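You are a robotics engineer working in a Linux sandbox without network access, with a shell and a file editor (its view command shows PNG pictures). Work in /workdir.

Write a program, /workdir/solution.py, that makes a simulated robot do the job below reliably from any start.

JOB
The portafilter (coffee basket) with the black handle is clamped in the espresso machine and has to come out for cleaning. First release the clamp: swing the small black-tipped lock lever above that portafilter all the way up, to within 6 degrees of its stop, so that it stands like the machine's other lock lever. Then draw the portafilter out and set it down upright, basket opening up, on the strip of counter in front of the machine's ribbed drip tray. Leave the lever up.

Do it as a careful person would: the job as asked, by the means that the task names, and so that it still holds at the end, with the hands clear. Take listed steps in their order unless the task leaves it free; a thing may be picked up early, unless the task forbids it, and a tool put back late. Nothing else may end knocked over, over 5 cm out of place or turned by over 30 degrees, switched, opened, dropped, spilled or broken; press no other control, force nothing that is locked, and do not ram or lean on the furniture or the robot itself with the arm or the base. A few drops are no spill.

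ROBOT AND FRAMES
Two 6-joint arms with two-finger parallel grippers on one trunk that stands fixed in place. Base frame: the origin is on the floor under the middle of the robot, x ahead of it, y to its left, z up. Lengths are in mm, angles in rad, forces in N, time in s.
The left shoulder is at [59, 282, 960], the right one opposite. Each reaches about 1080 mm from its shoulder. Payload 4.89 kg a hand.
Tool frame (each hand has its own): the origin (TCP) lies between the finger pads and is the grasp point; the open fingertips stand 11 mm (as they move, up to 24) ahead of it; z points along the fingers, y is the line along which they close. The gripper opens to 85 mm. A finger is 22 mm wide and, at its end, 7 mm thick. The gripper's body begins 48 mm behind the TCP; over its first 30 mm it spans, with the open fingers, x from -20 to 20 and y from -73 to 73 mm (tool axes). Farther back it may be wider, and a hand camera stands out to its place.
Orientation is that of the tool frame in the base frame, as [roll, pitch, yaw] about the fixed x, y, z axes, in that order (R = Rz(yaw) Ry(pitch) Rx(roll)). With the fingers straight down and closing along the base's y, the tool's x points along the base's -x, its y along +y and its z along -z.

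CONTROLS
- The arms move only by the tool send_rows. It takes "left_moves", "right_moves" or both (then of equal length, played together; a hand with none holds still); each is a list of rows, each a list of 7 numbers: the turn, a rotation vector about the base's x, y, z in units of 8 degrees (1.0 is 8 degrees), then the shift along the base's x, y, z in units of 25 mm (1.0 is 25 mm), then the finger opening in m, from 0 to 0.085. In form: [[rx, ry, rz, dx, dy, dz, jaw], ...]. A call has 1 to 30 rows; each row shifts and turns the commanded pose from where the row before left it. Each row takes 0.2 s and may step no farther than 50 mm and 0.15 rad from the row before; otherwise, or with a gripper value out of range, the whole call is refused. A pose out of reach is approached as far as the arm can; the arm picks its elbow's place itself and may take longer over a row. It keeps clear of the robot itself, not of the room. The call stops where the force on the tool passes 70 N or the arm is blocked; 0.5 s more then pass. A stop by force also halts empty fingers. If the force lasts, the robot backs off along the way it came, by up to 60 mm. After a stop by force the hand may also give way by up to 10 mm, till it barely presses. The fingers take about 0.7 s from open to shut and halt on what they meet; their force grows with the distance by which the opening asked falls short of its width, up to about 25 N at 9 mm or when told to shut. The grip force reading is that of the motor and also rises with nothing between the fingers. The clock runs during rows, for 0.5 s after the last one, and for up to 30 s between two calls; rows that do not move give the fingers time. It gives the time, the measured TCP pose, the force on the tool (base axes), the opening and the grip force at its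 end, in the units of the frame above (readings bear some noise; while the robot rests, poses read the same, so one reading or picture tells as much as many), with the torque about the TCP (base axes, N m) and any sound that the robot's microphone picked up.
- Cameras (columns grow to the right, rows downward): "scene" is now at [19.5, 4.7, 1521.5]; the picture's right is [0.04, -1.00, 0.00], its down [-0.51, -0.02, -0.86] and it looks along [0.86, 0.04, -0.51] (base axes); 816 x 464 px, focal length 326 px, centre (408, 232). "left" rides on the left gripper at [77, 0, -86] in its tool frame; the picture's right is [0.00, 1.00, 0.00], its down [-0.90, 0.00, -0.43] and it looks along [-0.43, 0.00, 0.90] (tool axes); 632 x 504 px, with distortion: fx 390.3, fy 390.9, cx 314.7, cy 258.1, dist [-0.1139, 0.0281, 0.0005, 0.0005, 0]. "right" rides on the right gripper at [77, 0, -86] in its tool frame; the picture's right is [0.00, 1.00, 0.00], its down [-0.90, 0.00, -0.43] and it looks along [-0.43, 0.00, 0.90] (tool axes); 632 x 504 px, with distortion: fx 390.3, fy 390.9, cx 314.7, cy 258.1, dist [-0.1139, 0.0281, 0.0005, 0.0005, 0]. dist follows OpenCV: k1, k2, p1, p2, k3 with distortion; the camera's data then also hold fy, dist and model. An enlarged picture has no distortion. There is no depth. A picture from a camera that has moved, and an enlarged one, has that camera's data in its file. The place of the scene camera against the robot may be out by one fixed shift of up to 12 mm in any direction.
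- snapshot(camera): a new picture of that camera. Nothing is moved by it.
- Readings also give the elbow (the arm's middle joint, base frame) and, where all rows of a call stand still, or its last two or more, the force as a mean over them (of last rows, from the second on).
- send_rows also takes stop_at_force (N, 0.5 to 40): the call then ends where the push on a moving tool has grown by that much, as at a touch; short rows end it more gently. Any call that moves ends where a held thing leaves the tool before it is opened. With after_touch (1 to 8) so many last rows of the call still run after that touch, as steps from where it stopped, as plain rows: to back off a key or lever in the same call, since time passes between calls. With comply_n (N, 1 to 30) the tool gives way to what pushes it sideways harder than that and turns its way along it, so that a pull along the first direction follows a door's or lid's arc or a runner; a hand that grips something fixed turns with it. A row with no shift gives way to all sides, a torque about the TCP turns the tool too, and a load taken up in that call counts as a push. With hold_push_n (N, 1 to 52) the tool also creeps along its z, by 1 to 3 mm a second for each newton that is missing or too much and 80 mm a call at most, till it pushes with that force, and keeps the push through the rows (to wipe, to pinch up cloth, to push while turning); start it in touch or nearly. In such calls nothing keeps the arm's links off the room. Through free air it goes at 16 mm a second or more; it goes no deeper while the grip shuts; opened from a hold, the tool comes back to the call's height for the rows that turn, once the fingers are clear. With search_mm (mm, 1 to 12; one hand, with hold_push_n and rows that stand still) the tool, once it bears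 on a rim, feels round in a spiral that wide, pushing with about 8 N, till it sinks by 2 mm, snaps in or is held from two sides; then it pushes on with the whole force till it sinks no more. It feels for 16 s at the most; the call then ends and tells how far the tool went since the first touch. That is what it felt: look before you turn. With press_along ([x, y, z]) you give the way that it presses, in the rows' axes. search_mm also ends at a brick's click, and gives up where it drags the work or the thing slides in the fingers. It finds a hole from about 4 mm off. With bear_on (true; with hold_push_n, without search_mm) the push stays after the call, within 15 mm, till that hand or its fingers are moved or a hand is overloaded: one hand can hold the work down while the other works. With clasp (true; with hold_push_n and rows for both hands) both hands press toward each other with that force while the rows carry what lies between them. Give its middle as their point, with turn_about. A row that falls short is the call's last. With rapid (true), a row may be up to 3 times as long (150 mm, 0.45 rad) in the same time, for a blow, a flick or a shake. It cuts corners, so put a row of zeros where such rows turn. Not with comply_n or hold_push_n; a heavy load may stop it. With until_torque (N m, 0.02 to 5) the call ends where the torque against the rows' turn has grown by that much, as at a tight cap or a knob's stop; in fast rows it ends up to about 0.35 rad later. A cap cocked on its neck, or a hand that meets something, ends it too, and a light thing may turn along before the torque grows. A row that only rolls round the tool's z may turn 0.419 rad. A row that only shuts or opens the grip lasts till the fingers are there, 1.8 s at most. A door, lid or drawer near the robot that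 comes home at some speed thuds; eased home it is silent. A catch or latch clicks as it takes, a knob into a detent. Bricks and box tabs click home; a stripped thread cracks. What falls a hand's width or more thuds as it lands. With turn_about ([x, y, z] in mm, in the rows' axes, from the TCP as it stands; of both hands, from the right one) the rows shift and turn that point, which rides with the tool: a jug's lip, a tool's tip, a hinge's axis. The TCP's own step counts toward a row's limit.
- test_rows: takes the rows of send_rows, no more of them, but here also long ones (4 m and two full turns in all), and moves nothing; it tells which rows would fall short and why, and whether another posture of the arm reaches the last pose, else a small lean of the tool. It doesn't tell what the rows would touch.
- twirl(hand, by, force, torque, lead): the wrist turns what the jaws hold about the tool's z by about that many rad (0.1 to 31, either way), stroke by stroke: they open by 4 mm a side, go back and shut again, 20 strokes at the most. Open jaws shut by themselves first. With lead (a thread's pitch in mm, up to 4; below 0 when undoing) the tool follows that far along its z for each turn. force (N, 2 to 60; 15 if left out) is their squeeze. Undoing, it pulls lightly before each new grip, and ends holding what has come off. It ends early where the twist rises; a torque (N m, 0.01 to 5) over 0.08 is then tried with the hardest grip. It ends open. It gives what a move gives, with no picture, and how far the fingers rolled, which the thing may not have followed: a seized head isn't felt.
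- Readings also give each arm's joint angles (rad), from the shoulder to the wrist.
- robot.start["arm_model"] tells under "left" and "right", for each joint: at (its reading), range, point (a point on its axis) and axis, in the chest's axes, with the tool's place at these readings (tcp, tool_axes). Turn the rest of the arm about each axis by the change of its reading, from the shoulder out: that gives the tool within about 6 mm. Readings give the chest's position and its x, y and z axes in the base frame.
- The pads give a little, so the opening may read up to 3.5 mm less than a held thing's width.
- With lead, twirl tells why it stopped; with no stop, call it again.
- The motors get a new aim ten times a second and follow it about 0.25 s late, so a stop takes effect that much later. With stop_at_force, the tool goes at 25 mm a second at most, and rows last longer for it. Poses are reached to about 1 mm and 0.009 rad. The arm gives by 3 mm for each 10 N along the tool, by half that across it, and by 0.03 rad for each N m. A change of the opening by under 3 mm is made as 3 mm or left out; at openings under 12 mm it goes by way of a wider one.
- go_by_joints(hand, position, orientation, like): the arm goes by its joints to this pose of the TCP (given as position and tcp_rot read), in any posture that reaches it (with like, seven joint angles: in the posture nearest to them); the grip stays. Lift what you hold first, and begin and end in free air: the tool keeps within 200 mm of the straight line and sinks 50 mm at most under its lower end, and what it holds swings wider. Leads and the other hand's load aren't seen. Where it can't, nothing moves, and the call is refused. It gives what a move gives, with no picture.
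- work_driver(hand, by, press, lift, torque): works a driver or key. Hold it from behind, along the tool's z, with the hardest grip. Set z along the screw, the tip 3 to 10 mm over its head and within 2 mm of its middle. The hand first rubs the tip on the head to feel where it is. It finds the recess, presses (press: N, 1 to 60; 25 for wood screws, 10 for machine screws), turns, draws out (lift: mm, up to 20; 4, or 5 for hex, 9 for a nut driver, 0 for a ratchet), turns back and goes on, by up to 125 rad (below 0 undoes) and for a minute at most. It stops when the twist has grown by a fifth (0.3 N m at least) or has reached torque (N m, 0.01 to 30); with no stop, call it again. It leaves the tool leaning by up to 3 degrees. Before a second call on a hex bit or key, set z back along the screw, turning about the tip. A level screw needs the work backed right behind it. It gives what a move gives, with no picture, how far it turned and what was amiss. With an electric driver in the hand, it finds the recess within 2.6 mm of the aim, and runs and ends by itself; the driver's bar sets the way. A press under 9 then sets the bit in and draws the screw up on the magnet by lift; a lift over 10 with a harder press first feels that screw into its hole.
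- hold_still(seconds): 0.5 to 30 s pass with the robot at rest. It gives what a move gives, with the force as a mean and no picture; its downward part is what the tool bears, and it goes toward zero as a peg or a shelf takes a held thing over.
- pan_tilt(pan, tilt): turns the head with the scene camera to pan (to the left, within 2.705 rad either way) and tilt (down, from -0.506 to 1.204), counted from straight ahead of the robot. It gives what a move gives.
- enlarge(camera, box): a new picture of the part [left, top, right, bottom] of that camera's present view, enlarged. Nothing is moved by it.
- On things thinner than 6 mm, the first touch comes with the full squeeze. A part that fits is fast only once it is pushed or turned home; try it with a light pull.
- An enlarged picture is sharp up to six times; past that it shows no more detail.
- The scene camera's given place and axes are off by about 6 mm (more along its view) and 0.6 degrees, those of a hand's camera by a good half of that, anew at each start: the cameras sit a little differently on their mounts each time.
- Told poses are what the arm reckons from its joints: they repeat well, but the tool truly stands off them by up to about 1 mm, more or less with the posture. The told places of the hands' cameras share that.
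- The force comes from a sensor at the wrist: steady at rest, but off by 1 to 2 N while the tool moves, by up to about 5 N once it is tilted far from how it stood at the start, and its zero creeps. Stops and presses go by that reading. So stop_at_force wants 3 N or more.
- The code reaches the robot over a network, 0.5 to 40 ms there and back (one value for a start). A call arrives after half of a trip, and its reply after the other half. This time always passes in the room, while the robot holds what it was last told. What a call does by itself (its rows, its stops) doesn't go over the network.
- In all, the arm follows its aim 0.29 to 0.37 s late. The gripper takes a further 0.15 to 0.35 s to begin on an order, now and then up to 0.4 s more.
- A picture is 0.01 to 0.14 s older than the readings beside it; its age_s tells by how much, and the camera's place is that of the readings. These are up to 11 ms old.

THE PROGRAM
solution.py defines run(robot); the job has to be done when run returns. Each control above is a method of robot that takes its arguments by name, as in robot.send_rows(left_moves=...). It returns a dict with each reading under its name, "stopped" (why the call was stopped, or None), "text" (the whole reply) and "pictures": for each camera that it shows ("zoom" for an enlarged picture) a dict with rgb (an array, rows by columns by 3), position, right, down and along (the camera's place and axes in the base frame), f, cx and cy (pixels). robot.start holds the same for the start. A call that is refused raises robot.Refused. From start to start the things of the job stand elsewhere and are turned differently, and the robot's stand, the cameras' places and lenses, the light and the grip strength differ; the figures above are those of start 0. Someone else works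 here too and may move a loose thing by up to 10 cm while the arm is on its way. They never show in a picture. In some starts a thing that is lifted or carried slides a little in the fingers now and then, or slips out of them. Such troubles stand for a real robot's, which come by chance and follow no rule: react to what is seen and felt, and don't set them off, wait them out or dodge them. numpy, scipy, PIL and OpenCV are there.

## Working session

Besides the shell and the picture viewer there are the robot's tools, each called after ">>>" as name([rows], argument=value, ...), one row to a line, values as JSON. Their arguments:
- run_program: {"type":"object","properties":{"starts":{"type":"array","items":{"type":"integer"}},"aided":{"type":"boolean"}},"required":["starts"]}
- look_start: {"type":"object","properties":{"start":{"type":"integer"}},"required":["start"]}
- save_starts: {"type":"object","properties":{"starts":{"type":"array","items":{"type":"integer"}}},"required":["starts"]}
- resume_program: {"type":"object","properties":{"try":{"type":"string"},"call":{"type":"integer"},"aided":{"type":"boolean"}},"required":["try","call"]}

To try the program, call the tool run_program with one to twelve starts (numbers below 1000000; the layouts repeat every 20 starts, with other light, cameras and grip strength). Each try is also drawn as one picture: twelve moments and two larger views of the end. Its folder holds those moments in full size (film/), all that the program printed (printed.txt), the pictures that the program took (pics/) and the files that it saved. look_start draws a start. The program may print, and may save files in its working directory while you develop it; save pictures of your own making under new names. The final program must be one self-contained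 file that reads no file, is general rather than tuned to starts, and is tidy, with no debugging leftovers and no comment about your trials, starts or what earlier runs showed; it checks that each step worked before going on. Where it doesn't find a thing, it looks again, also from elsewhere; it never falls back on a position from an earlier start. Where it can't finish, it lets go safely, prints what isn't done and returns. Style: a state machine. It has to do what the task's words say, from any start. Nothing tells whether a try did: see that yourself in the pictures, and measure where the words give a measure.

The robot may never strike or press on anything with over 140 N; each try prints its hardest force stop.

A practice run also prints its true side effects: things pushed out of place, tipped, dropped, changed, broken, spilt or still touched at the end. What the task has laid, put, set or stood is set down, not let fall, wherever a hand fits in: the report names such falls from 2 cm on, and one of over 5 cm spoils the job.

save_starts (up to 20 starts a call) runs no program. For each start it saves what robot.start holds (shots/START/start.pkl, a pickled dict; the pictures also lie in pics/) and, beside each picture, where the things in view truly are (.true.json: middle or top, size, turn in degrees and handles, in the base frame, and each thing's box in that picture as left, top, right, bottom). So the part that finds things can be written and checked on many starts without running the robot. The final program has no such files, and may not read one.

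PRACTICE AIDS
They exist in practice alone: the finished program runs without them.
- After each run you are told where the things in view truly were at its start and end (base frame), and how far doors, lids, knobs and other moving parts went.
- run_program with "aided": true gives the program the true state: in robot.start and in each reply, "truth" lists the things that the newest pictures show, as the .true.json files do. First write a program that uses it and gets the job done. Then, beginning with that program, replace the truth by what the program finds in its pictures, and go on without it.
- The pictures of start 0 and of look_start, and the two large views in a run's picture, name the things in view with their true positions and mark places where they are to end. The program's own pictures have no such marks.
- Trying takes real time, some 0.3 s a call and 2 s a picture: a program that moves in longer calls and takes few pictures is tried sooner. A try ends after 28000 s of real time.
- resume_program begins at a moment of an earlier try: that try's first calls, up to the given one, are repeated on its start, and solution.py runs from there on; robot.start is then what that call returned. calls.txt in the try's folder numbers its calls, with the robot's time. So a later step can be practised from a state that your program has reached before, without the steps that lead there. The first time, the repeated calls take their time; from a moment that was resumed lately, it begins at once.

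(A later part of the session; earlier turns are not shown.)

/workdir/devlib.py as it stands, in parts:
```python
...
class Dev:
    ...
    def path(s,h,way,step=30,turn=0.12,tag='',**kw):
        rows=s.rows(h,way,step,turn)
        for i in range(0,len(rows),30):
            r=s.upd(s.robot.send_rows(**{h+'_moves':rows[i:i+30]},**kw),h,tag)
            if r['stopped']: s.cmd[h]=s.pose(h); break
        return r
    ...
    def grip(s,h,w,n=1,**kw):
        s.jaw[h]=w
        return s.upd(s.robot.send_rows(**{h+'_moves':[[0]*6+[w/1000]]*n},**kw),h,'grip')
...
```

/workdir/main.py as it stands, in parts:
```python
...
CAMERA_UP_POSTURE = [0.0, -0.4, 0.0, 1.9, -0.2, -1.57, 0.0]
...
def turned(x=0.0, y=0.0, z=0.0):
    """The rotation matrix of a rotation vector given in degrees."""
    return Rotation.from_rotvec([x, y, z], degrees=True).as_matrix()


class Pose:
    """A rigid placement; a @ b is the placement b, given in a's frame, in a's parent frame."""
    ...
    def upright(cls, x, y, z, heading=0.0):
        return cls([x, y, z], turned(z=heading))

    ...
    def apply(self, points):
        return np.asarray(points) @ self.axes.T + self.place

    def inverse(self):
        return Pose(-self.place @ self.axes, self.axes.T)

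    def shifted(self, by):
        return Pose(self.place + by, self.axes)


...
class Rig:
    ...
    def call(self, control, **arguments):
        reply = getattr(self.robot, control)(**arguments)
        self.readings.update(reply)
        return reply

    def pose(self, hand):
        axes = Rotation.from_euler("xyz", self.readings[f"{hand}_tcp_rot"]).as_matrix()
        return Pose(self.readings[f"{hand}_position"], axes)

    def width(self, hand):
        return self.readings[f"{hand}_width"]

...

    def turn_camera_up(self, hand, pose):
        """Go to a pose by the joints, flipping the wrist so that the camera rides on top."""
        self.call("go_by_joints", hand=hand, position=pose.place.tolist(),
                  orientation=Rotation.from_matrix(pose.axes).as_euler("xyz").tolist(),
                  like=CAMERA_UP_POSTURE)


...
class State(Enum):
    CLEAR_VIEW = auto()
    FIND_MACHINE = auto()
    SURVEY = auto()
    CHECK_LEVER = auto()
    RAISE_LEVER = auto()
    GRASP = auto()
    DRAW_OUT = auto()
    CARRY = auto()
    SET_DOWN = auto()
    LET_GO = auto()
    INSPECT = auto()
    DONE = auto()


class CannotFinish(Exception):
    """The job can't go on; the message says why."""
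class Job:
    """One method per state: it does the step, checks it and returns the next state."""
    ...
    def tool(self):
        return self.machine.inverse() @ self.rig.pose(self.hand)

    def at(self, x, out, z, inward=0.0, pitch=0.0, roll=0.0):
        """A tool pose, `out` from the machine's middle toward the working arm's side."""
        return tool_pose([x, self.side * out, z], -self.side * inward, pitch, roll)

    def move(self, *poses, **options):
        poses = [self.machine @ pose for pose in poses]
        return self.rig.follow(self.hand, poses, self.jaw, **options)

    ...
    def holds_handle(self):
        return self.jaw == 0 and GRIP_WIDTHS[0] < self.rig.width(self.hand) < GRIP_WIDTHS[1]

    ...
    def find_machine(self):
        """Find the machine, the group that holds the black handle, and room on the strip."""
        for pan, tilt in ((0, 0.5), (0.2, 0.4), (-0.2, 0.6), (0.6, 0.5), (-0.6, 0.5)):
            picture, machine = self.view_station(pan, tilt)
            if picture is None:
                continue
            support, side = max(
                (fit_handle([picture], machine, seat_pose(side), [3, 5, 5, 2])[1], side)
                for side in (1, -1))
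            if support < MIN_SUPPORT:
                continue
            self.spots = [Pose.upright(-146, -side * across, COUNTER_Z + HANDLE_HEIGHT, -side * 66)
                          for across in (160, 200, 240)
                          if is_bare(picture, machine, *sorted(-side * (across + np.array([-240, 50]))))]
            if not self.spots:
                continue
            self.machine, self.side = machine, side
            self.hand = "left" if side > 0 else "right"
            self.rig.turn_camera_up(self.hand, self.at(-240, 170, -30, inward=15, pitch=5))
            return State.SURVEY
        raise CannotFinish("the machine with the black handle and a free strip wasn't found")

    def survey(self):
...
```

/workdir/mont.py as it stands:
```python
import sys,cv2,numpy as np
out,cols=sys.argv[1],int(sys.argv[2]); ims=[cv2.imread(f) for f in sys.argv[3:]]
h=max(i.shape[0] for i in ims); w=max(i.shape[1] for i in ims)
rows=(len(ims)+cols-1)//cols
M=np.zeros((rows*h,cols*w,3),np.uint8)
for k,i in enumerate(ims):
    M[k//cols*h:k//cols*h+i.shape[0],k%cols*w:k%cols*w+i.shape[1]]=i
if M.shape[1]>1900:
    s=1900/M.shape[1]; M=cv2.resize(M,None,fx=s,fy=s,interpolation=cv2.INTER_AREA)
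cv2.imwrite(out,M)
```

>>> run_program(starts=[51], aided=true)

```text
start 51: the program ran to its end; ended at 163 s after 37 calls; force stops 0; side effects: none; picture: runs/011_start51/film.png
truly, at the start (base frame, mm): right group lock lever middle [677.0, -15.0, 1287.0], turned to 55.0 degrees (shut 0.0, open 55.0); black portafilter middle [731.0, -15.0, 1187.0], turned -90.0 degrees; coffee station edge top [565.0, 130.0, 980.0], turned -90.0 degrees; steam wand middle [678.0, -170.0, 1370.0], slid to 0.0 (shut 0.0, open 105.0); left group lock lever middle [674.0, 235.0, 1336.0], turned to 0.0 degrees (shut 0.0, open 55.0); steam knob middle [715.0, -170.0, 1395.0], turned to 0.0 degrees (shut 0.0, open 90.0); right flush key middle [721.0, -48.0, 1390.0], slid to -0.0 (shut 0.0, open 4.0); right long key middle [721.0, -15.0, 1390.0], slid to -0.0 (shut 0.0, open 4.0); left flush key middle [721.0, 202.0, 1390.0], slid to -0.0 (shut 0.0, open 4.0); left long key middle [721.0, 235.0, 1390.0], slid to -0.0 (shut 0.0, open 4.0); right short key middle [721.0, 18.0, 1390.0], slid to -0.0 (shut 0.0, open 4.0); left short key middle [721.0, 268.0, 1390.0], slid to -0.0 (shut 0.0, open 4.0); hot water knob middle [716.0, 390.0, 1395.0], turned to 0.0 degrees (shut 0.0, open 90.0); espresso cup middle [799.0, -105.0, 1486.0], turned 180.0 degrees
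truly, at the end (base frame, mm): right group lock lever middle [677.0, -15.0, 1287.0], turned to 55.0 degrees (shut 0.0, open 55.0); black portafilter middle [731.0, -15.0, 1187.0], turned -90.0 degrees; coffee station edge top [565.0, 130.0, 980.0], turned -90.0 degrees; left group lock lever middle [674.0, 235.0, 1336.0], turned to 0.0 degrees (shut 0.0, open 55.0); hot water knob middle [716.0, 390.0, 1395.0], turned to 0.0 degrees (shut 0.0, open 90.0)
truly, parts that move: right group lock lever turns from 0 (shut) to 55 (open) degrees: 55 at the start, 55 to 55 on the way, 55 at the end; steam wand slides from 0 (shut) to 105 (open) mm: 0 at the start, 0 to 0 on the way, 0 at the end; left group lock lever turns from 0 (shut) to 55 (open) degrees: 0 at the start, 0 to 0 on the way, 0 at the end; steam knob turns from 0 (shut) to 90 (open) degrees: 0 at the start, 0 to 0 on the way, 0 at the end; right flush key slides from 0 (shut) to 4 (open) mm: -0 at the start, -0 to -0 on the way, -0 at the end; right long key slides from 0 (shut) to 4 (open) mm: -0 at the start, -0 to -0 on the way, -0 at the end; left flush key slides from 0 (shut) to 4 (open) mm: -0 at the start, -0 to -0 on the way, -0 at the end; left long key slides from 0 (shut) to 4 (open) mm: -0 at the start, -0 to -0 on the way, -0 at the end
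[290, -420, 1370] ['ok', 'ok', 'ok', 'ok']
[280, -370, 1330] ['ok', 'ok', 'ok', 'ok']
[290, -400, 1290] ['ok', 'ok', 'ok', 'ok']
[290, -420, 1330] ['ok', 'ok', 'ok', 'ok']
```

```bash
cd /workdir && python - <<'E'
s=open('main.py').read()
s=s.replace('''            self.rig.turn_camera_up(self.hand, self.at(-240, 170, -30, inward=15, pitch=5))
            return State.SURVEY
        raise CannotFinish("the machine with the black handle and a free strip wasn't found")
''','''            return State.TURN_WRIST
        raise CannotFinish("the machine with the black handle and a free strip wasn't found")

    def turn_wrist(self):
        """Point the fingers at the machine, well away from it, with the camera on top."""
        for out, z, inward in ((170, -50, 15), (200, -70, 25), (140, -30, 10)):
            if self.rig.go_camera_up(self.hand, self.machine @ self.at(-245, out, z, inward, 5)):
                return State.SURVEY
        raise CannotFinish("the arm found no way to face the machine")
''')
s=s.replace('''    def turn_camera_up(self, hand, pose):
        """Go to a pose by the joints, flipping the wrist so that the camera rides on top."""
        self.call("go_by_joints", hand=hand, position=pose.place.tolist(),
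                  orientation=Rotation.from_matrix(pose.axes).as_euler("xyz").tolist(),
                  like=CAMERA_UP_POSTURE)
''','''    def go_camera_up(self, hand, pose):
        """Go to a pose by the joints, flipping the wrist over; returns whether it got there."""
        try:
            self.call("go_by_joints", hand=hand, position=pose.place.tolist(),
                      orientation=Rotation.from_matrix(pose.axes).as_euler("xyz").tolist(),
                      like=CAMERA_UP_POSTURE)
        except self.robot.Refused:
            return False
        return np.linalg.norm(self.pose(hand).place - pose.place) < 15
''')
s=s.replace("    SURVEY = auto()","    TURN_WRIST = auto()\n    SURVEY = auto()")
open('main.py','w').write(s)
E
cat main.py devtail.py > solution.py
```

```text
(no output)
```

>>> run_program(starts=[70,71])

```text
start 70: the program ran to its end; ended at 70 s after 34 calls; force stops 0; side effects: portafilter black was dropped, not set down; picture: runs/012_start70/film.png
truly, at the start (base frame, mm): right group lock lever middle [577.0, -15.0, 1287.0], turned to 55.0 degrees (shut 0.0, open 55.0); black portafilter middle [631.0, -15.0, 1187.0], turned -90.0 degrees; coffee station edge top [465.0, 130.0, 980.0], turned -90.0 degrees; steam wand middle [578.0, -170.0, 1370.0], slid to 0.0 (shut 0.0, open 105.0); steam knob middle [615.0, -170.0, 1395.0], turned to 0.0 degrees (shut 0.0, open 90.0); left group lock lever middle [574.0, 235.0, 1336.0], turned to 0.0 degrees (shut 0.0, open 55.0); right flush key middle [621.0, -48.0, 1390.0], slid to -0.0 (shut 0.0, open 4.0); left flush key middle [621.0, 202.0, 1390.0], slid to -0.0 (shut 0.0, open 4.0); left long key middle [621.0, 235.0, 1390.0], slid to -0.0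 (shut 0.0, open 4.0); right long key middle [621.0, -15.0, 1390.0], slid to -0.0 (shut 0.0, open 4.0); left short key middle [621.0, 268.0, 1390.0], slid to -0.0 (shut 0.0, open 4.0); right short key middle [621.0, 18.0, 1390.0], slid to -0.0 (shut 0.0, open 4.0); hot water knob middle [616.0, 390.0, 1395.0], turned to 0.0 degrees (shut 0.0, open 90.0); espresso cup middle [699.0, -105.0, 1486.0], turned 180.0 degrees; cappuccino cup middle [699.0, 170.0, 1491.0], turned 180.0 degrees; espresso cup middle [699.0, -18.0, 1486.0], turned 180.0 degrees
truly, at the end (base frame, mm): right group lock lever middle [574.0, -15.0, 1336.0], turned to 0.0 degrees (shut 0.0, open 55.0); black portafilter middle [428.0, 120.0, 997.0], turned -46.0 degrees; coffee station edge top [465.0, 130.0, 980.0], turned -90.0 degrees; steel milk jug middle [459.0, -226.0, 1030.0], turned 20.0 degrees; steam wand middle [578.0, -170.0, 1370.0], slid to 0.0 (shut 0.0, open 105.0); steam knob middle [615.0, -170.0, 1395.0], turned to 0.0 degrees (shut 0.0, open 90.0); hot water knob middle [616.0, 390.0, 1395.0], turned to 0.0 degrees (shut 0.0, open 90.0); grinder single dose key middle [685.0, -392.0, 1260.0], slid to -0.0 (shut 0.0, open 4.0); left group lock lever middle [574.0, 235.0, 1336.0], turned to 0.0 degrees (shut 0.0, open 55.0); grinder double dose key middle [685.0, -448.0, 1260.0], slid to -0.0 (shut 0.0, open 4.0); left short key middle [621.0, 268.0, 1390.0], slid to -0.0 (shut 0.0, open 4.0); wooden portafilter middle [570.0, -471.0, 997.0], turned -15.0 degrees; right flush key middle [621.0, -48.0, 1390.0], slid to -0.0 (shut 0.0, open 4.0); left long key middle [621.0, 235.0, 1390.0], slid to -0.0 (shut 0.0, open 4.0); right long key middle [621.0, -15.0, 1390.0], slid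 to -0.0 (shut 0.0, open 4.0); left flush key middle [621.0, 202.0, 1390.0], slid to -0.0 (shut 0.0, open 4.0)
truly, parts that move: right group lock lever turns from 0 (shut) to 55 (open) degrees: 55 at the start, -0 to 55 on the way, 0 at the end; steam wand slides from 0 (shut) to 105 (open) mm: 0 at the start, 0 to 0 on the way, 0 at the end; steam knob turns from 0 (shut) to 90 (open) degrees: 0 at the start, 0 to 0 on the way, 0 at the end; left group lock lever turns from 0 (shut) to 55 (open) degrees: 0 at the start, 0 to 0 on the way, 0 at the end; right flush key slides from 0 (shut) to 4 (open) mm: -0 at the start, -0 to -0 on the way, -0 at the end; left flush key slides from 0 (shut) to 4 (open) mm: -0 at the start, -0 to -0 on the way, -0 at the end; left long key slides from 0 (shut) to 4 (open) mm: -0 at the start, -0 to -0 on the way, -0 at the end; right long key slides from 0 (shut) to 4 (open) mm: -0 at the start, -0 to -0 on the way, -0 at the end
Not done: the portafilter doesn't stand on the strip

start 71: the program ran to its end; ended at 78 s after 37 calls; force stops 0; side effects: none; picture: runs/012_start71/film.png
truly, at the start (base frame, mm): right group lock lever middle [677.0, -15.0, 1287.0], turned to 55.0 degrees (shut 0.0, open 55.0); black portafilter middle [731.0, -15.0, 1187.0], turned -90.0 degrees; coffee station edge top [565.0, 130.0, 980.0], turned -90.0 degrees; steam wand middle [678.0, -170.0, 1370.0], slid to 0.0 (shut 0.0, open 105.0); left group lock lever middle [674.0, 235.0, 1336.0], turned to 0.0 degrees (shut 0.0, open 55.0); steam knob middle [715.0, -170.0, 1395.0], turned to 0.0 degrees (shut 0.0, open 90.0); right flush key middle [721.0, -48.0, 1390.0], slid to -0.0 (shut 0.0, open 4.0);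 right long key middle [721.0, -15.0, 1390.0], slid to -0.0 (shut 0.0, open 4.0); right short key middle [721.0, 18.0, 1390.0], slid to -0.0 (shut 0.0, open 4.0); left flush key middle [721.0, 202.0, 1390.0], slid to -0.0 (shut 0.0, open 4.0); left short key middle [721.0, 268.0, 1390.0], slid to -0.0 (shut 0.0, open 4.0); hot water knob middle [716.0, 390.0, 1395.0], turned to 0.0 degrees (shut 0.0, open 90.0); espresso cup middle [799.0, -105.0, 1486.0], turned 180.0 degrees; espresso cup middle [799.0, -18.0, 1486.0], turned 180.0 degrees
truly, at the end (base frame, mm): right group lock lever middle [674.0, -15.0, 1336.0], turned to 0.0 degrees (shut 0.0, open 55.0); black portafilter middle [552.0, 217.0, 997.0], turned -23.0 degrees; coffee station edge top [565.0, 130.0, 980.0], turned -90.0 degrees; steel milk jug middle [559.0, -226.0, 1030.0], turned 20.0 degrees; steam wand middle [678.0, -170.0, 1370.0], slid to 0.0 (shut 0.0, open 105.0); steam knob middle [715.0, -170.0, 1395.0], turned to 0.0 degrees (shut 0.0, open 90.0); grinder single dose key middle [785.0, -392.0, 1260.0], slid to -0.0 (shut 0.0, open 4.0); wooden portafilter middle [670.0, -422.0, 997.0], turned -15.0 degrees; grinder double dose key middle [785.0, -448.0, 1260.0], slid to -0.0 (shut 0.0, open 4.0); right flush key middle [721.0, -48.0, 1390.0], slid to -0.0 (shut 0.0, open 4.0); right long key middle [721.0, -15.0, 1390.0], slid to -0.0 (shut 0.0, open 4.0); bean hopper gate middle [839.0, -420.0, 1376.0], slid to 35.0 (shut 0.0, open 35.0); right short key middle [721.0, 18.0, 1390.0], slid to -0.0 (shut 0.0, open 4.0); hot water knob middle [716.0, 390.0, 1395.0], turned to 0.0 degrees (shut 0.0, open 90.0); left group lock lever middle [674.0, 235.0, 1336.0], turned to 0.0 degrees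 (shut 0.0, open 55.0); right group piston middle [790.0, -15.0, 1234.0], slid to 0.0 (shut 0.0, open 28.0)
truly, parts that move: right group lock lever turns from 0 (shut) to 55 (open) degrees: 55 at the start, -0 to 55 on the way, 0 at the end; steam wand slides from 0 (shut) to 105 (open) mm: 0 at the start, 0 to 0 on the way, 0 at the end; left group lock lever turns from 0 (shut) to 55 (open) degrees: 0 at the start, 0 to 0 on the way, 0 at the end; steam knob turns from 0 (shut) to 90 (open) degrees: 0 at the start, 0 to 0 on the way, 0 at the end; right flush key slides from 0 (shut) to 4 (open) mm: -0 at the start, -0 to -0 on the way, -0 at the end; right long key slides from 0 (shut) to 4 (open) mm: -0 at the start, -0 to -0 on the way, -0 at the end; right short key slides from 0 (shut) to 4 (open) mm: -0 at the start, -0 to -0 on the way, -0 at the end; left flush key slides from 0 (shut) to 4 (open) mm: -0 at the start, -0 to -0 on the way, -0 at the end
```

```bash
cd /workdir && cat runs/012_start70/log.txt | cut -c1-260; grep -v send_rows runs/012_start71/log.txt
```

```text
CLEAR_VIEW
   1 send_rows 2.9 [288.8, 419.6, 1370.5] F [-0.1, -0.5, -0.6] M [0.09, -0.02, 0.0] w 85.1 g 0.1   
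   2 send_rows 6.0 [290.3, -419.7, 1370.1] F [0.4, 0.1, 0.0] M [-0.02, 0.06, 0.0] w 85.1 g 0.1   
FIND_MACHINE
   3 pan_tilt 7.1 [290.3, -419.7, 1370.1] F [0.4, 0.7, -0.1] M [-0.09, 0.07, 0.01] w 85.1 g 0.0   
      search_panel (0.9132180213928223, Pose([ 610.   100.  1317.4],0.0)) 1.4s
      fit_panel (Pose([ 618.27   99.37 1315.37],0.9), np.float64(0.9585492227979274)) 0.0s
      fit_handle (Pose([  67.   125.  -124.8],0.0), np.float64(0.0)) 0.0s
      fit_handle (Pose([  67.36 -123.46 -123.79],-0.7), np.float64(0.8461538461538461)) 0.0s
      is_bare True 0.0s
      is_bare True 0.0s
      is_bare True 0.0s
   MACHINE Pose([ 618.27   99.37 1315.37],0.9) [0. 0. 0. 0. 0. 0.]
TURN_WRIST
   6 go_by_joints 13.6 [-244.98 -169.48  -49.87] F [2.1, -1.6, -2.3] M [0.11, -0.28, 0.42] w 85.1 g 0.1   
SURVEY
   7 send_rows 15.0 [-215.67 -126.06   29.83] F [1.7, -2.3, -2.8] M [0.19, -0.37, 0.49] w 85.1 g 0.1   
      search_panel (0.9003767371177673, Pose([ 633.94  119.63 1307.37],0.9)) 0.0s
   9 send_rows 17.6 [-199.95 -125.11  -60.37] F [2.3, -2.0, -2.4] M [0.0, -0.33, 0.42] w 85.1 g 0.0   
   11 send_rows 21.7 [-199.95 -125.31  -60.37] F [2.9, -2.1, -2.4] M [0.0, -0.32, 0.43] w 85.1 g 0.0   
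      survey (array([-11.41,  -9.39,   7.16,  -0.82, -31.19,  -1.45,  -2.52,  -7.56,   0.26,   0.12,  -0.3 ]), array([0.91, 0.96, 0.88, 0.94, 0.93, 0.84, 0.92, 0.9 , 0.68]))
   MACHINE Pose([ 622.69  110.05 1314.52],0.1) [-1.45 -2.52 -7.56  0.26  0.12 -0.3 ]
CHECK_LEVER
   13 send_rows 24.4 [-190.01 -149.44   25.38] F [2.4, -1.8, -3.0] M [0.07, -0.41, 0.4] w 85.1 g 0.0   
      fit_lever (np.float64(-31.17468684790648), np.float64(0.5714285714285714)) 0.0s
RAISE_LEVER
   15 send_rows 26.1 [-142.06 -124.95  -79.52] F [2.4, -1.9, -2.7] M [-0.03, -0.35, 0.37] w 0.0 g 21.0   
   16 send_rows 29.8 [ -71.26 -125.    -79.72] F [2.2, -2.6, -2.6] M [-0.04, -0.36, 0.46] w 0.0 g 21.0   
   17 send_rows 35.4 [ -77.56 -124.79    6.18] F [2.5, -2.0, -5.4] M [-0.04, -0.31, 0.41] w 0.0 g 16.1 stopped in row 24 (right hand): the force on the tool changed by as much as was asked; the commanded pose now   
   18 send_rows 37.4 [-157.96 -124.91  -13.32] F [2.9, -1.9, -2.3] M [-0.01, -0.32, 0.35] w 0.0 g 21.2   
CHECK_LEVER
   19 send_rows 38.7 [-190.12 -150.24   24.28] F [2.2, -1.9, -2.4] M [0.05, -0.31, 0.4] w 85.1 g 0.1   
      fit_lever (np.float64(23.977834062815607), np.float64(0.9696969696969697)) 0.0s
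GRASP
   21 send_rows 40.7 [-160.44 -160.41 -113.72] F [2.2, -0.4, -1.9] M [0.06, -0.09, 0.21] w 50.5 g 0.0   
      fit_handle (Pose([  67.09 -124.53 -124.8 ],0.2), np.float64(0.9518072289156626)) 0.0s
   23 send_rows 41.8 [-135.86 -124.46 -121.22] F [2.2, -0.6, -2.3] M [0.02, -0.13, 0.16] w 50.5 g 0.1   
   24 send_rows 46.7 [ -30.46 -124.39 -121.52] F [1.8, -0.5, -2.3] M [0.01, -0.17, 0.13] w 50.5 g 0.0   
   25 send_rows 48.9 [ -30.46 -124.59 -121.42] F [2.8, -1.5, -1.6] M [-0.03, -0.08, 0.1] w 26.2 g 25.2   
DRAW_OUT
   26 send_rows 54.9 [-135.76 -124.26 -121.62] F [2.3, -0.8, -2.7] M [0.04, 0.2, 0.18] w 25.1 g 25.5   
CARRY
   27 send_rows 56.8 [-151.13 -109.93 -195.42] F [2.1, -0.7, -2.3] M [0.02, 0.2, 0.22] w 24.7 g 25.5   
   28 send_rows 59.2 [-185.69    0.15 -207.22] F [0.8, -0.7, -2.4] M [0.33, -0.19, 0.21] w 0.0 g 19.8 stopped in row 9 (right hand): the held thing left the tool; the commanded pose is now the measured one  
LET_GO
   29 send_rows 61.8 [-185.59    0.35 -208.62] F [0.6, -0.6, -1.6] M [0.25, -0.12, 0.19] w 50.5 g 0.1   
   30 send_rows 64.1 [-208.55  -27.6  -162.02] F [0.9, 0.1, -1.9] M [0.21, -0.12, 0.15] w 50.5 g 0.0   
INSPECT
   31 send_rows 68.2 [-259.53 -386.99  -63.72] F [1.9, -0.1, -3.0] M [0.05, -0.24, 0.15] w 50.5 g 0.0  {'right hand out of reach, approached as far as the arm can': "row 17 (row 17: the arm can't take that pose from this posture; short by 14.0 mm and 0.017 rad
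   32 pan_tilt 69.4 [-259.62 -386.89  -63.72] F [2.3, -0.4, -2.7] M [0.08, -0.16, 0.18] w 50.5 g 0.0   
      search_panel (0.9008658528327942, Pose([ 620.81   97.65 1316.  ],2.0)) 1.0s
      fit_panel (Pose([ 618.18   99.08 1315.6 ],0.8), np.float64(0.9480874316939891)) 0.0s
      fit_handle (Pose([-223.88 -268.72 -315.21],134.3), np.float64(0.5882352941176471)) 0.0s
      fit_handle (Pose([-139.19   77.46 -315.14],48.2), np.float64(0.6842105263157895)) 0.0s
      fit_handle (Pose([-240.79  -74.55 -315.06],-113.4), np.float64(0.42105263157894735)) 0.0s
      fit_handle (Pose([-164.64  117.53 -315.09],69.3), np.float64(0.47368421052631576)) 0.0s
      fit_handle (Pose([-161.29  114.5  -315.01],66.2), np.float64(0.5263157894736842)) 0.0s
      fit_handle (Pose([ -86.68  -18.9  -314.83],100.7), np.float64(0.5428571428571428)) 0.0s
      fit_handle (Pose([ -85.72 -263.97 -314.82],-100.3), np.float64(0.5)) 0.0s
      fit_handle (Pose([-229.69 -268.73 -315.12],136.7), np.float64(0.6470588235294118)) 0.0s
      fit_handle (Pose([ -28.38  436.69 -245.85],-0.9), np.float64(0.34285714285714286)) 0.0s
      fit_handle (Pose([ 143.03  363.29 -245.97],-177.0), np.float64(0.11764705882352941)) 0.0s
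      fit_handle (Pose([ 128.26  347.27 -245.99],-166.4), np.float64(0.2)) 0.0s
      fit_handle (Pose([ -37.24  482.41 -245.93],28.0), np.float64(0.03333333333333333)) 0.0s
      fit_handle (Pose([ 109.18  297.83 -245.97],-143.2), np.float64(0.375)) 0.0s
      fit_handle (Pose([ 123.12  327.63 -245.96],-157.3), np.float64(0.5333333333333333)) 0.0s
      fit_handle (Pose([ -17.44  465.78 -245.98],16.1), np.float64(0.1)) 0.0s
      fit_handle (Pose([ 112.48  313.24 -245.95],-153.1), np.float64(0.5)) 0.0s
      search_portafilter Pose([-139.19   77.46 -315.14],48.2) 0.9s
CLEAR_VIEW
FIND_MACHINE
   3 pan_tilt 7.3 [290.4, -419.9, 1369.7] F [0.2, 0.5, -0.2] M [-0.07, 0.03, 0.0] w 85.1 g 0.0   
      search_panel (0.9009719491004944, Pose([ 710.   100.  1325.4],0.0)) 1.4s
      fit_panel (Pose([ 720.45  101.2  1324.65],0.7), np.float64(0.9743589743589743)) 0.0s
      fit_handle (Pose([  66.87  125.83 -125.37],0.3), np.float64(0.07407407407407407)) 0.0s
      fit_handle (Pose([  67.45 -122.45 -123.54],-0.1), np.float64(0.84)) 0.0s
      is_bare True 0.0s
      is_bare True 0.0s
      is_bare True 0.0s
   MACHINE Pose([ 720.45  101.2  1324.65],0.7) [0. 0. 0. 0. 0. 0.]
TURN_WRIST
   6 go_by_joints 13.4 [-244.91 -169.86  -50.15] F [3.3, 1.5, -3.6] M [0.07, -0.47, -0.05] w 85.1 g 0.1   
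SURVEY
      search_panel (0.8899394869804382, Pose([ 735.51  121.37 1312.65],2.7)) 0.0s
      survey (array([-14.06, -10.47,   2.77,  -2.42, -31.23,  -1.43,   0.08,   3.47,   0.22,  -0.05,   0.13]), array([0.98, 0.91, 0.88, 0.79, 0.91, 0.87, 0.71, 0.95, 0.72]))
   MACHINE Pose([ 721.96  110.25 1315.41],0.3) [-1.43  0.08  3.47  0.22 -0.05  0.13]
CHECK_LEVER
      fit_lever (np.float64(-31.14958903455071), np.float64(0.7272727272727273)) 0.0s
RAISE_LEVER
CHECK_LEVER
      fit_lever (np.float64(24.259256308603955), np.float64(0.9428571428571428)) 0.0s
GRASP
      fit_handle (Pose([  67.48 -124.76 -124.8 ],-0.0), np.float64(0.9418604651162791)) 0.0s
DRAW_OUT
CARRY
SET_DOWN
LET_GO
INSPECT
   35 pan_tilt 76.6 [-260.43 -400.13  -60.31] F [2.5, 1.8, -3.9] M [-0.08, -0.39, -0.14] w 50.4 g 0.1   
      search_panel (0.8950751423835754, Pose([ 721.78   98.2  1324.2 ],0.7)) 1.1s
      fit_panel (Pose([ 720.02  100.62 1324.94],0.3), np.float64(0.978494623655914)) 0.0s
      fit_handle (Pose([-168.56   17.31 -314.98],-87.4), np.float64(0.6578947368421053)) 0.0s
      fit_handle (Pose([-191.17  229.15 -314.97],100.2), np.float64(0.5128205128205128)) 0.0s
      fit_handle (Pose([-217.7   -24.89 -315.14],-110.6), np.float64(0.7297297297297297)) 0.0s
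      fit_handle (Pose([-157.1    24.91 -315.  ],-81.5), np.float64(0.5384615384615384)) 0.0s
      fit_handle (Pose([-138.51  162.61 -314.91],64.9), np.float64(0.9722222222222222)) 0.0s
      fit_handle (Pose([-163.95   19.26 -314.98],-85.0), np.float64(0.6153846153846154)) 0.0s
      fit_handle (Pose([-139.75  162.62 -314.86],65.5), np.float64(0.9722222222222222)) 0.0s
      fit_handle (Pose([-140.53  162.79 -314.87],66.0), np.float64(0.9722222222222222)) 0.0s
      fit_handle (Pose([ 109.22  310.59 -246.04],-153.2), np.float64(0.5)) 0.0s
      fit_handle (Pose([ -76.36 -382.2  -245.98],-55.7), np.float64(0.40540540540540543)) 0.0s
      fit_handle (Pose([ -94.74 -242.11 -246.02],67.1), np.float64(0.30434782608695654)) 0.0s
      fit_handle (Pose([ -54.87  508.23 -245.94],40.4), np.float64(0.2)) 0.0s
      fit_handle (Pose([ -29.78  440.71 -245.93],1.6), np.float64(0.38235294117647056)) 0.0s
      fit_handle (Pose([ -78.59 -376.85 -245.97],-55.9), np.float64(0.4594594594594595)) 0.0s
      fit_handle (Pose([ -29.92  453.31 -245.84],7.8), np.float64(0.22580645161290322)) 0.0s
      fit_handle (Pose([ -85.92 -383.47 -245.79],-62.0), np.float64(0.42105263157894735)) 0.0s
      search_portafilter Pose([-138.51  162.61 -314.91],64.9) 0.9s
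DONE
```

View /workdir/runs/012_start70/film.png

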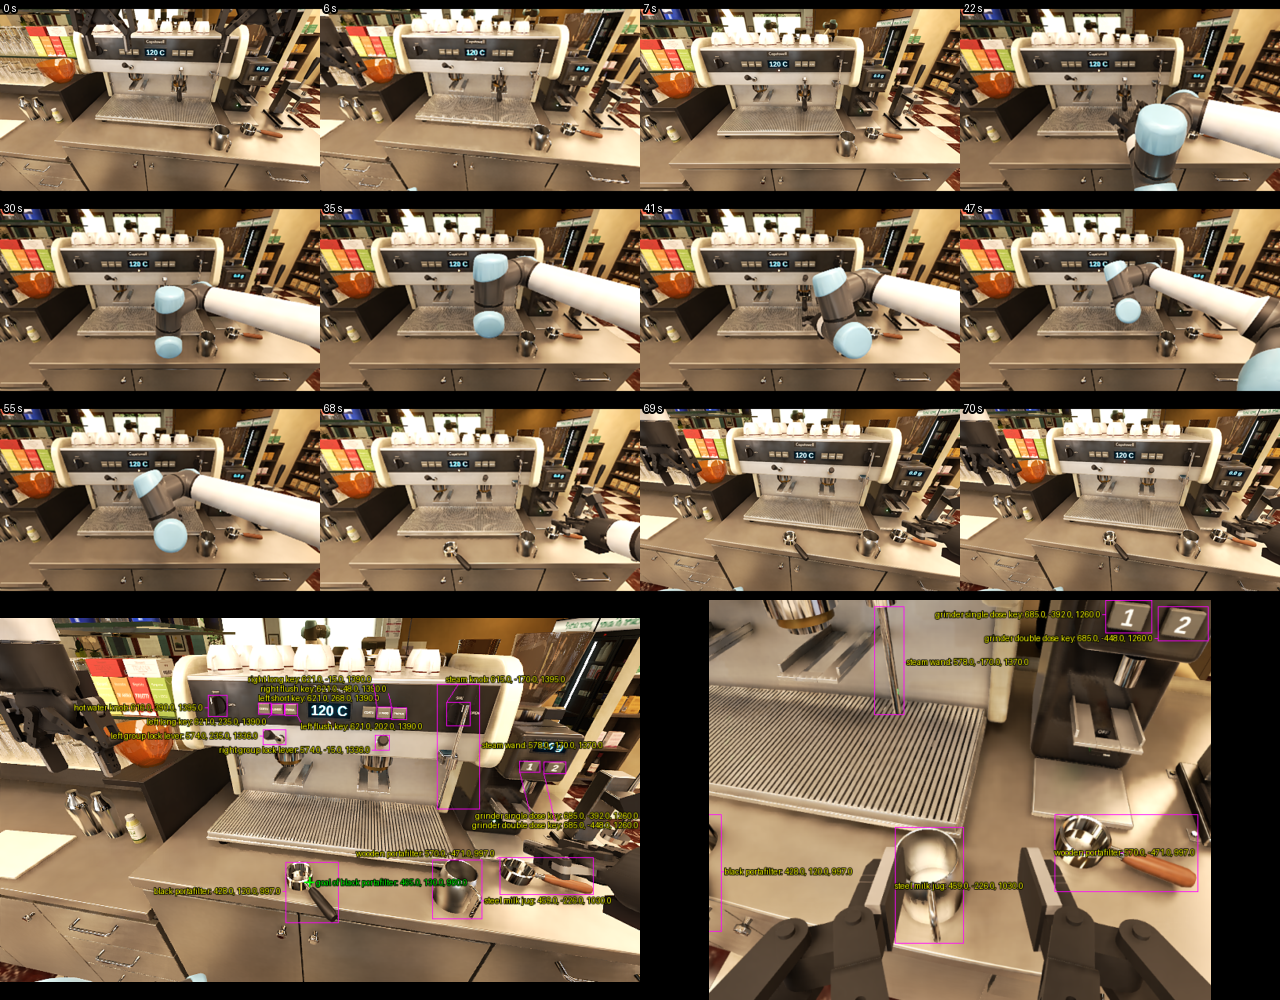

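```bash
cd /workdir && grep -A22 "^GRASP" runs/012_start71/log.txt | cut -c1-200; for f in runs/008*/log.txt; do echo $f; grep -E "^(grip|OUT|C1|C2|C3|C4|DOWN)|PF" $f | sed -E 's/.* M (\[[^]]*\]) w ([0-9.]+) g ([0-9.]+).*/w\2 g\3/; s/.*PF \(array\(\[.*\]\), [-0-9.]+, ([0-9]+).*/t\1;/' | tr '\n' ' '; echo; done
```

```text
GRASP
   21 send_rows 40.3 [-159.51 -160.3  -114.71] F [2.0, 2.3, -3.1] M [-0.1, -0.3, -0.23] w 50.4 g 0.1   
      fit_handle (Pose([  67.48 -124.76 -124.8 ],-0.0), np.float64(0.9418604651162791)) 0.0s
   23 send_rows 41.4 [-136.35 -125.31 -119.81] F [2.9, 1.7, -3.8] M [-0.19, -0.35, -0.18] w 50.4 g 0.1   
   24 send_rows 46.3 [ -30.54 -123.21 -120.51] F [2.8, 1.8, -3.3] M [-0.18, -0.29, -0.21] w 50.4 g 0.1   
   25 send_rows 47.7 [ -30.64 -123.6  -120.31] F [2.6, 0.4, -2.5] M [-0.22, -0.35, -0.34] w 25.3 g 31.8   
DRAW_OUT
   26 send_rows 53.5 [-135.73 -122.51 -121.61] F [3.3, 2.3, -3.6] M [-0.2, 0.1, -0.27] w 25.3 g 32.0   
CARRY
   27 send_rows 55.3 [-150.57 -109.74 -195.01] F [2.7, 1.9, -3.3] M [-0.17, 0.11, -0.16] w 25.3 g 31.8   
   28 send_rows 57.7 [-185.86    0.22 -207.81] F [0.2, 0.8, -2.2] M [-0.15, 0.07, -0.08] w 25.3 g 31.3   
   29 send_rows 59.5 [-185.53   69.82 -240.71] F [0.0, 0.0, -0.8] M [-0.3, 0.11, -0.06] w 25.3 g 31.9   
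SET_DOWN
   30 send_rows 61.9 [-185.63   71.32 -281.01] F [-0.3, 0.6, -0.6] M [-0.35, 0.09, -0.12] w 25.3 g 32.2   
   31 send_rows 66.3 [-185.53   70.82 -312.91] F [-0.2, 0.2, 0.0] M [0.02, -0.03, -0.06] w 25.3 g 31.8 stopped in row 18 (right hand): the force on the tool changed by as much as was asked; the comman
LET_GO
   32 send_rows 68.5 [-185.73   70.72 -313.51] F [-1.1, -1.5, 0.8] M [-0.02, -0.03, -0.11] w 50.4 g 0.0   
   33 send_rows 70.7 [-200.08   38.19 -267.71] F [-0.1, 0.1, -1.3] M [0.13, -0.09, -0.09] w 50.4 g 0.0   
INSPECT
   34 send_rows 75.5 [-260.63 -400.43  -60.01] F [2.7, 2.0, -4.0] M [-0.08, -0.39, -0.17] w 50.4 g 0.1   
   35 pan_tilt 76.6 [-260.43 -400.13  -60.31] F [2.5, 1.8, -3.9] M [-0.08, -0.39, -0.14] w 50.4 g 0.1   
      search_panel (0.8950751423835754, Pose([ 721.78   98.2  1324.2 ],0.7)) 1.1s
      fit_panel (Pose([ 720.02  100.62 1324.94],0.3), np.float64(0.978494623655914)) 0.0s
runs/008_start0/log.txt
w25.3 g25.0 w25.3 g24.5 t9; w25.3 g24.1 t9; w25.3 g24.7 t9; w25.3 g24.4 t9; w25.3 g24.7 t9; w25.3 g24.5 t2; w44.8 g0.1 t0; t0; 
runs/008_start1/log.txt
w26.0 g30.1 w25.2 g30.6 t0; w25.2 g30.7 t0; w25.2 g30.6 t0; w25.2 g30.8 t0; w25.2 g30.8 t0; w25.2 g30.1 t1; w45.5 g0.1 t0; t0; 
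runs/008_start10/log.txt
w25.2 g32.2 w25.2 g32.9 t1; w25.2 g32.3 t2; w25.2 g32.5 t1; w25.2 g32.6 t1; w25.2 g32.3 t1; w25.2 g32.5 t4; w45.5 g0.1 t0; t0; 
runs/008_start11/log.txt
w25.2 g25.1 w25.2 g24.6 t4; w25.2 g24.5 t4; w25.2 g24.7 t5; w25.2 g24.7 t5; w25.2 g23.9 t5; w25.2 g24.5 t1; w44.8 g0.1 t0; t0; 
runs/008_start15/log.txt
w25.3 g40.2 w25.3 g40.8 t0; w25.3 g40.9 t0; w25.3 g40.3 t0; w25.3 g40.1 t0; w25.3 g41.0 t0; w25.3 g40.6 t3; w45.6 g0.1 t0; t0; 
runs/008_start2/log.txt
w25.2 g22.4 w25.2 g22.1 t8; w25.2 g22.4 t8; w25.2 g22.6 t8; w25.2 g22.3 t8; w25.2 g23.1 t8; w25.2 g23.1 t1; w44.8 g0.0 t0; t0; 
runs/008_start3/log.txt
w25.2 g43.9 w25.2 g43.8 t0; w25.2 g43.4 t1; w25.2 g43.4 t1; w25.2 g44.0 t1; w25.2 g43.6 t1; w25.2 g43.8 t0; w45.6 g0.0 t0; t0; 
runs/008_start5/log.txt
w25.2 g26.8 w25.2 g26.9 t3; w25.2 g26.9 t3; w25.2 g26.9 t6; w25.2 g26.4 t7; w25.2 g27.0 t6; w25.2 g26.4 t4; w44.8 g0.0 t0; t0; 
runs/008_start6/log.txt
w25.3 g31.5 w25.3 g32.1 t2; w25.3 g31.9 t2; w25.3 g31.9 t2; w25.3 g31.8 t2; w25.3 g32.2 t2; w25.3 g31.7 t3; w44.8 g0.0 t0; t0; 
runs/008_start7/log.txt
w25.2 g26.4 w25.2 g26.9 t1; w25.2 g27.1 t1; w25.2 g26.5 t1; w25.2 g26.8 t2; w25.2 g26.2 t1; w25.2 g26.5 t3; w44.9 g0.1 t0; t0; 
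runs/008_start8/log.txt
w25.5 g30.2 w25.2 g30.3 t0; w25.2 g31.0 t0; w25.2 g30.5 t0; w25.2 g30.5 t0; w25.2 g30.6 t0; w25.2 g30.6 t1; w45.5 g0.1 t0; t0; 
runs/008_start9/log.txt
w26.5 g24.4 w25.2 g24.7 t1; w25.2 g24.6 t1; w25.2 g24.6 t1; w25.2 g24.3 t1; w25.2 g24.3 t1; w25.2 g25.2 t3; w44.8 g0.1 t0; t0; 
```

```bash
cd /workdir && sed -n 23,30p runs/012_start70/calls.txt; cat > solution.py <<'E'
import sys; sys.path.insert(0,'/workdir')
from main import *
np.set_printoptions(precision=1,suppress=True,linewidth=200)
def run(robot):
    j=Job(robot); j.machine=Pose.upright(622.69,110.05,1314.52,.1); j.side=-1; j.hand='right'; j.jaw=0
    def show():
        r=j.rig.call('snapshot',camera='right'); t=next((t for t in r['truth'] if t['name']=='black portafilter'),None)
        P=j.rig.pose('right')@j.grip.inverse()
        print(j.rig.readings['clock'],j.tool().place,j.rig.width('right'),j.rig.readings['right_finger_force'],t and (P.inverse().apply(t['centre']),t['tilt']))
    show()
    def go(target,n,**k):
        a=j.tool(); v=Rotation.from_matrix(target.axes@a.axes.T).as_rotvec(degrees=True)
        for t in np.arange(1,n+1)/n:
            s=j.move(Pose(a.place+(target.place-a.place)*t,turned(*(v*t))@a.axes),**k); show()
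            if not j.holds_handle(): print(s); return False
        return True
    go(j.tool().shifted([-105,0,1]),2,step=5,stop_at_force=16)
    for p in [Pose.upright(-54,-93,-200,10),Pose.upright(-122,75,-212,50),Pose.upright(-146,160,-245,66)]:
        if not go(p@j.grip,3,step=14,swing=.08): break
E
```

```text
23 41.8 s send_rows
24 46.7 s send_rows
25 48.9 s send_rows
26 54.9 s send_rows
27 56.8 s send_rows
28 59.2 s send_rows
29 61.8 s send_rows
30 64.1 s send_rows
```

>>> resume_program(try="012_start70", call=25, aided=true)

```text
start 70: the program ran to its end; ended at 68 s after 23 calls; force stops 0; side effects: portafilter black is still touched; picture: runs/013_start70/film.png
truly, at the start (base frame, mm): right group lock lever middle [577.0, -15.0, 1287.0], turned to 55.0 degrees (shut 0.0, open 55.0); black portafilter middle [631.0, -15.0, 1187.0], turned -90.0 degrees; coffee station edge top [465.0, 130.0, 980.0], turned -90.0 degrees; steam wand middle [578.0, -170.0, 1370.0], slid to 0.0 (shut 0.0, open 105.0); steam knob middle [615.0, -170.0, 1395.0], turned to 0.0 degrees (shut 0.0, open 90.0); left group lock lever middle [574.0, 235.0, 1336.0], turned to 0.0 degrees (shut 0.0, open 55.0); right flush key middle [621.0, -48.0, 1390.0], slid to -0.0 (shut 0.0, open 4.0); left flush key middle [621.0, 202.0, 1390.0], slid to -0.0 (shut 0.0, open 4.0); left long key middle [621.0, 235.0, 1390.0], slid to -0.0 (shut 0.0, open 4.0); right long key middle [621.0, -15.0, 1390.0], slid to -0.0 (shut 0.0, open 4.0); left short key middle [621.0, 268.0, 1390.0], slid to -0.0 (shut 0.0, open 4.0); right short key middle [621.0, 18.0, 1390.0], slid to -0.0 (shut 0.0, open 4.0); hot water knob middle [616.0, 390.0, 1395.0], turned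 to 0.0 degrees (shut 0.0, open 90.0); espresso cup middle [699.0, -105.0, 1486.0], turned 180.0 degrees; cappuccino cup middle [699.0, 170.0, 1491.0], turned 180.0 degrees; espresso cup middle [699.0, -18.0, 1486.0], turned 180.0 degrees
truly, at the end (base frame, mm): right group lock lever middle [574.0, -15.0, 1336.0], turned to 0.0 degrees (shut 0.0, open 55.0); black portafilter middle [452.0, 212.0, 1047.0], turned -22.0 degrees; coffee station edge top [465.0, 130.0, 980.0], turned -90.0 degrees; left group lock lever middle [574.0, 235.0, 1336.0], turned to 0.0 degrees (shut 0.0, open 55.0); left group piston middle [690.0, 235.0, 1234.0], slid to 0.0 (shut 0.0, open 28.0); hot water knob middle [616.0, 390.0, 1395.0], turned to 0.0 degrees (shut 0.0, open 90.0); right group piston middle [690.0, -15.0, 1234.0], slid to 0.0 (shut 0.0, open 28.0); left short key middle [621.0, 268.0, 1390.0], slid to -0.0 (shut 0.0, open 4.0); left flush key middle [621.0, 202.0, 1390.0], slid to -0.0 (shut 0.0, open 4.0); left long key middle [621.0, 235.0, 1390.0], slid to -0.0 (shut 0.0, open 4.0); right short key middle [621.0, 18.0, 1390.0], slid to -0.0 (shut 0.0, open 4.0); steel milk jug middle [459.0, -226.0, 1030.0], turned 20.0 degrees; right long key middle [621.0, -15.0, 1390.0], slid to -0.0 (shut 0.0, open 4.0); right flush key middle [621.0, -48.0, 1390.0], slid to -0.0 (shut 0.0, open 4.0); cappuccino cup middle [699.0, 400.0, 1491.0], turned 180.0 degrees
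truly, parts that move: right group lock lever turns from 0 (shut) to 55 (open) degrees: 55 at the start, -0 to 55 on the way, 0 at the end; steam wand slides from 0 (shut) to 105 (open) mm: 0 at the start, 0 to 0 on the way, 0 at the end; steam knob turns from 0 (shut) to 90 (open) degrees: 0 at the start, 0 to 0 on the way, 0 at the end; left group lock lever turns from 0 (shut) to 55 (open) degrees: 0 at the start, 0 to 0 on the way, 0 at the end; right flush key slides from 0 (shut) to 4 (open) mm: -0 at the start, -0 to -0 on the way, -0 at the end; left flush key slides from 0 (shut) to 4 (open) mm: -0 at the start, -0 to -0 on the way, -0 at the end; left long key slides from 0 (shut) to 4 (open) mm: -0 at the start, -0 to -0 on the way, -0 at the end; right long key slides from 0 (shut) to 4 (open) mm: -0 at the start, -0 to -0 on the way, -0 at the end
48.9 [ -30.3 -124.5 -121.2] 26.2 25.2 (array([-59.6,  -0.6,  -2.4]), 0)
52.7 [ -84.  -124.7 -121.1] 25.1 25.5 (array([-58.9,  -0.4,  -3.4]), 0)
55.6 [-135.8 -124.5 -120.5] 25.1 25.5 (array([-61. ,  -0.4, -17.8]), 10)
56.7 [-140.6 -119.2 -145.3] 25.1 25.8 (array([-61.1,   0.3, -18.1]), 11)
57.9 [-145.3 -114.8 -170.8] 24.7 25.9 (array([-62.4,  -0.1, -21.7]), 14)
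59.0 [-150.3 -110.3 -196.1] 24.7 25.9 (array([-62. ,   0.1, -22.3]), 14)
60.3 [-162.6  -73.7 -200.5] 24.7 25.6 (array([-62.4,  -0.2, -22.1]), 14)
62.5 [-172.9  -36.5 -204. ] 24.7 25.9 (array([-61.9,  -0.2, -21.9]), 12)
64.8 [-184.5    0.1 -207.8] 24.7 26.0 (array([-62.9,  -0.7, -22.3]), 16)
65.9 [-185.    23.6 -218.7] 24.7 25.5 (array([-62.5,  -0.6, -22.4]), 17)
67.0 [-185.9   46.5 -229.7] 24.7 25.3 (array([-63.5,  -0.3, -22.7]), 16)
68.1 [-185.5   70.8 -241. ] 24.7 26.2 (array([-63.2,  -0.9, -22.5]), 16)
```

```bash
cd /workdir && ls runs/013_start70/pics/*.png | tr '\n' ' '; python mont.py v/a.png 4 $(ls runs/013_start70/pics/*right.png | tail -12)
```

```text
runs/013_start70/pics/034_right.png runs/013_start70/pics/037_right.png runs/013_start70/pics/039_right.png runs/013_start70/pics/041_right.png runs/013_start70/pics/044_right.png runs/013_start70/pics/046_right.png runs/013_start70/pics/048_right.png runs/013_start70/pics/050_right.png runs/013_start70/pics/053_right.png runs/013_start70/pics/055_right.png runs/013_start70/pics/057_right.png runs/013_start70/pics/059_right.png 
```

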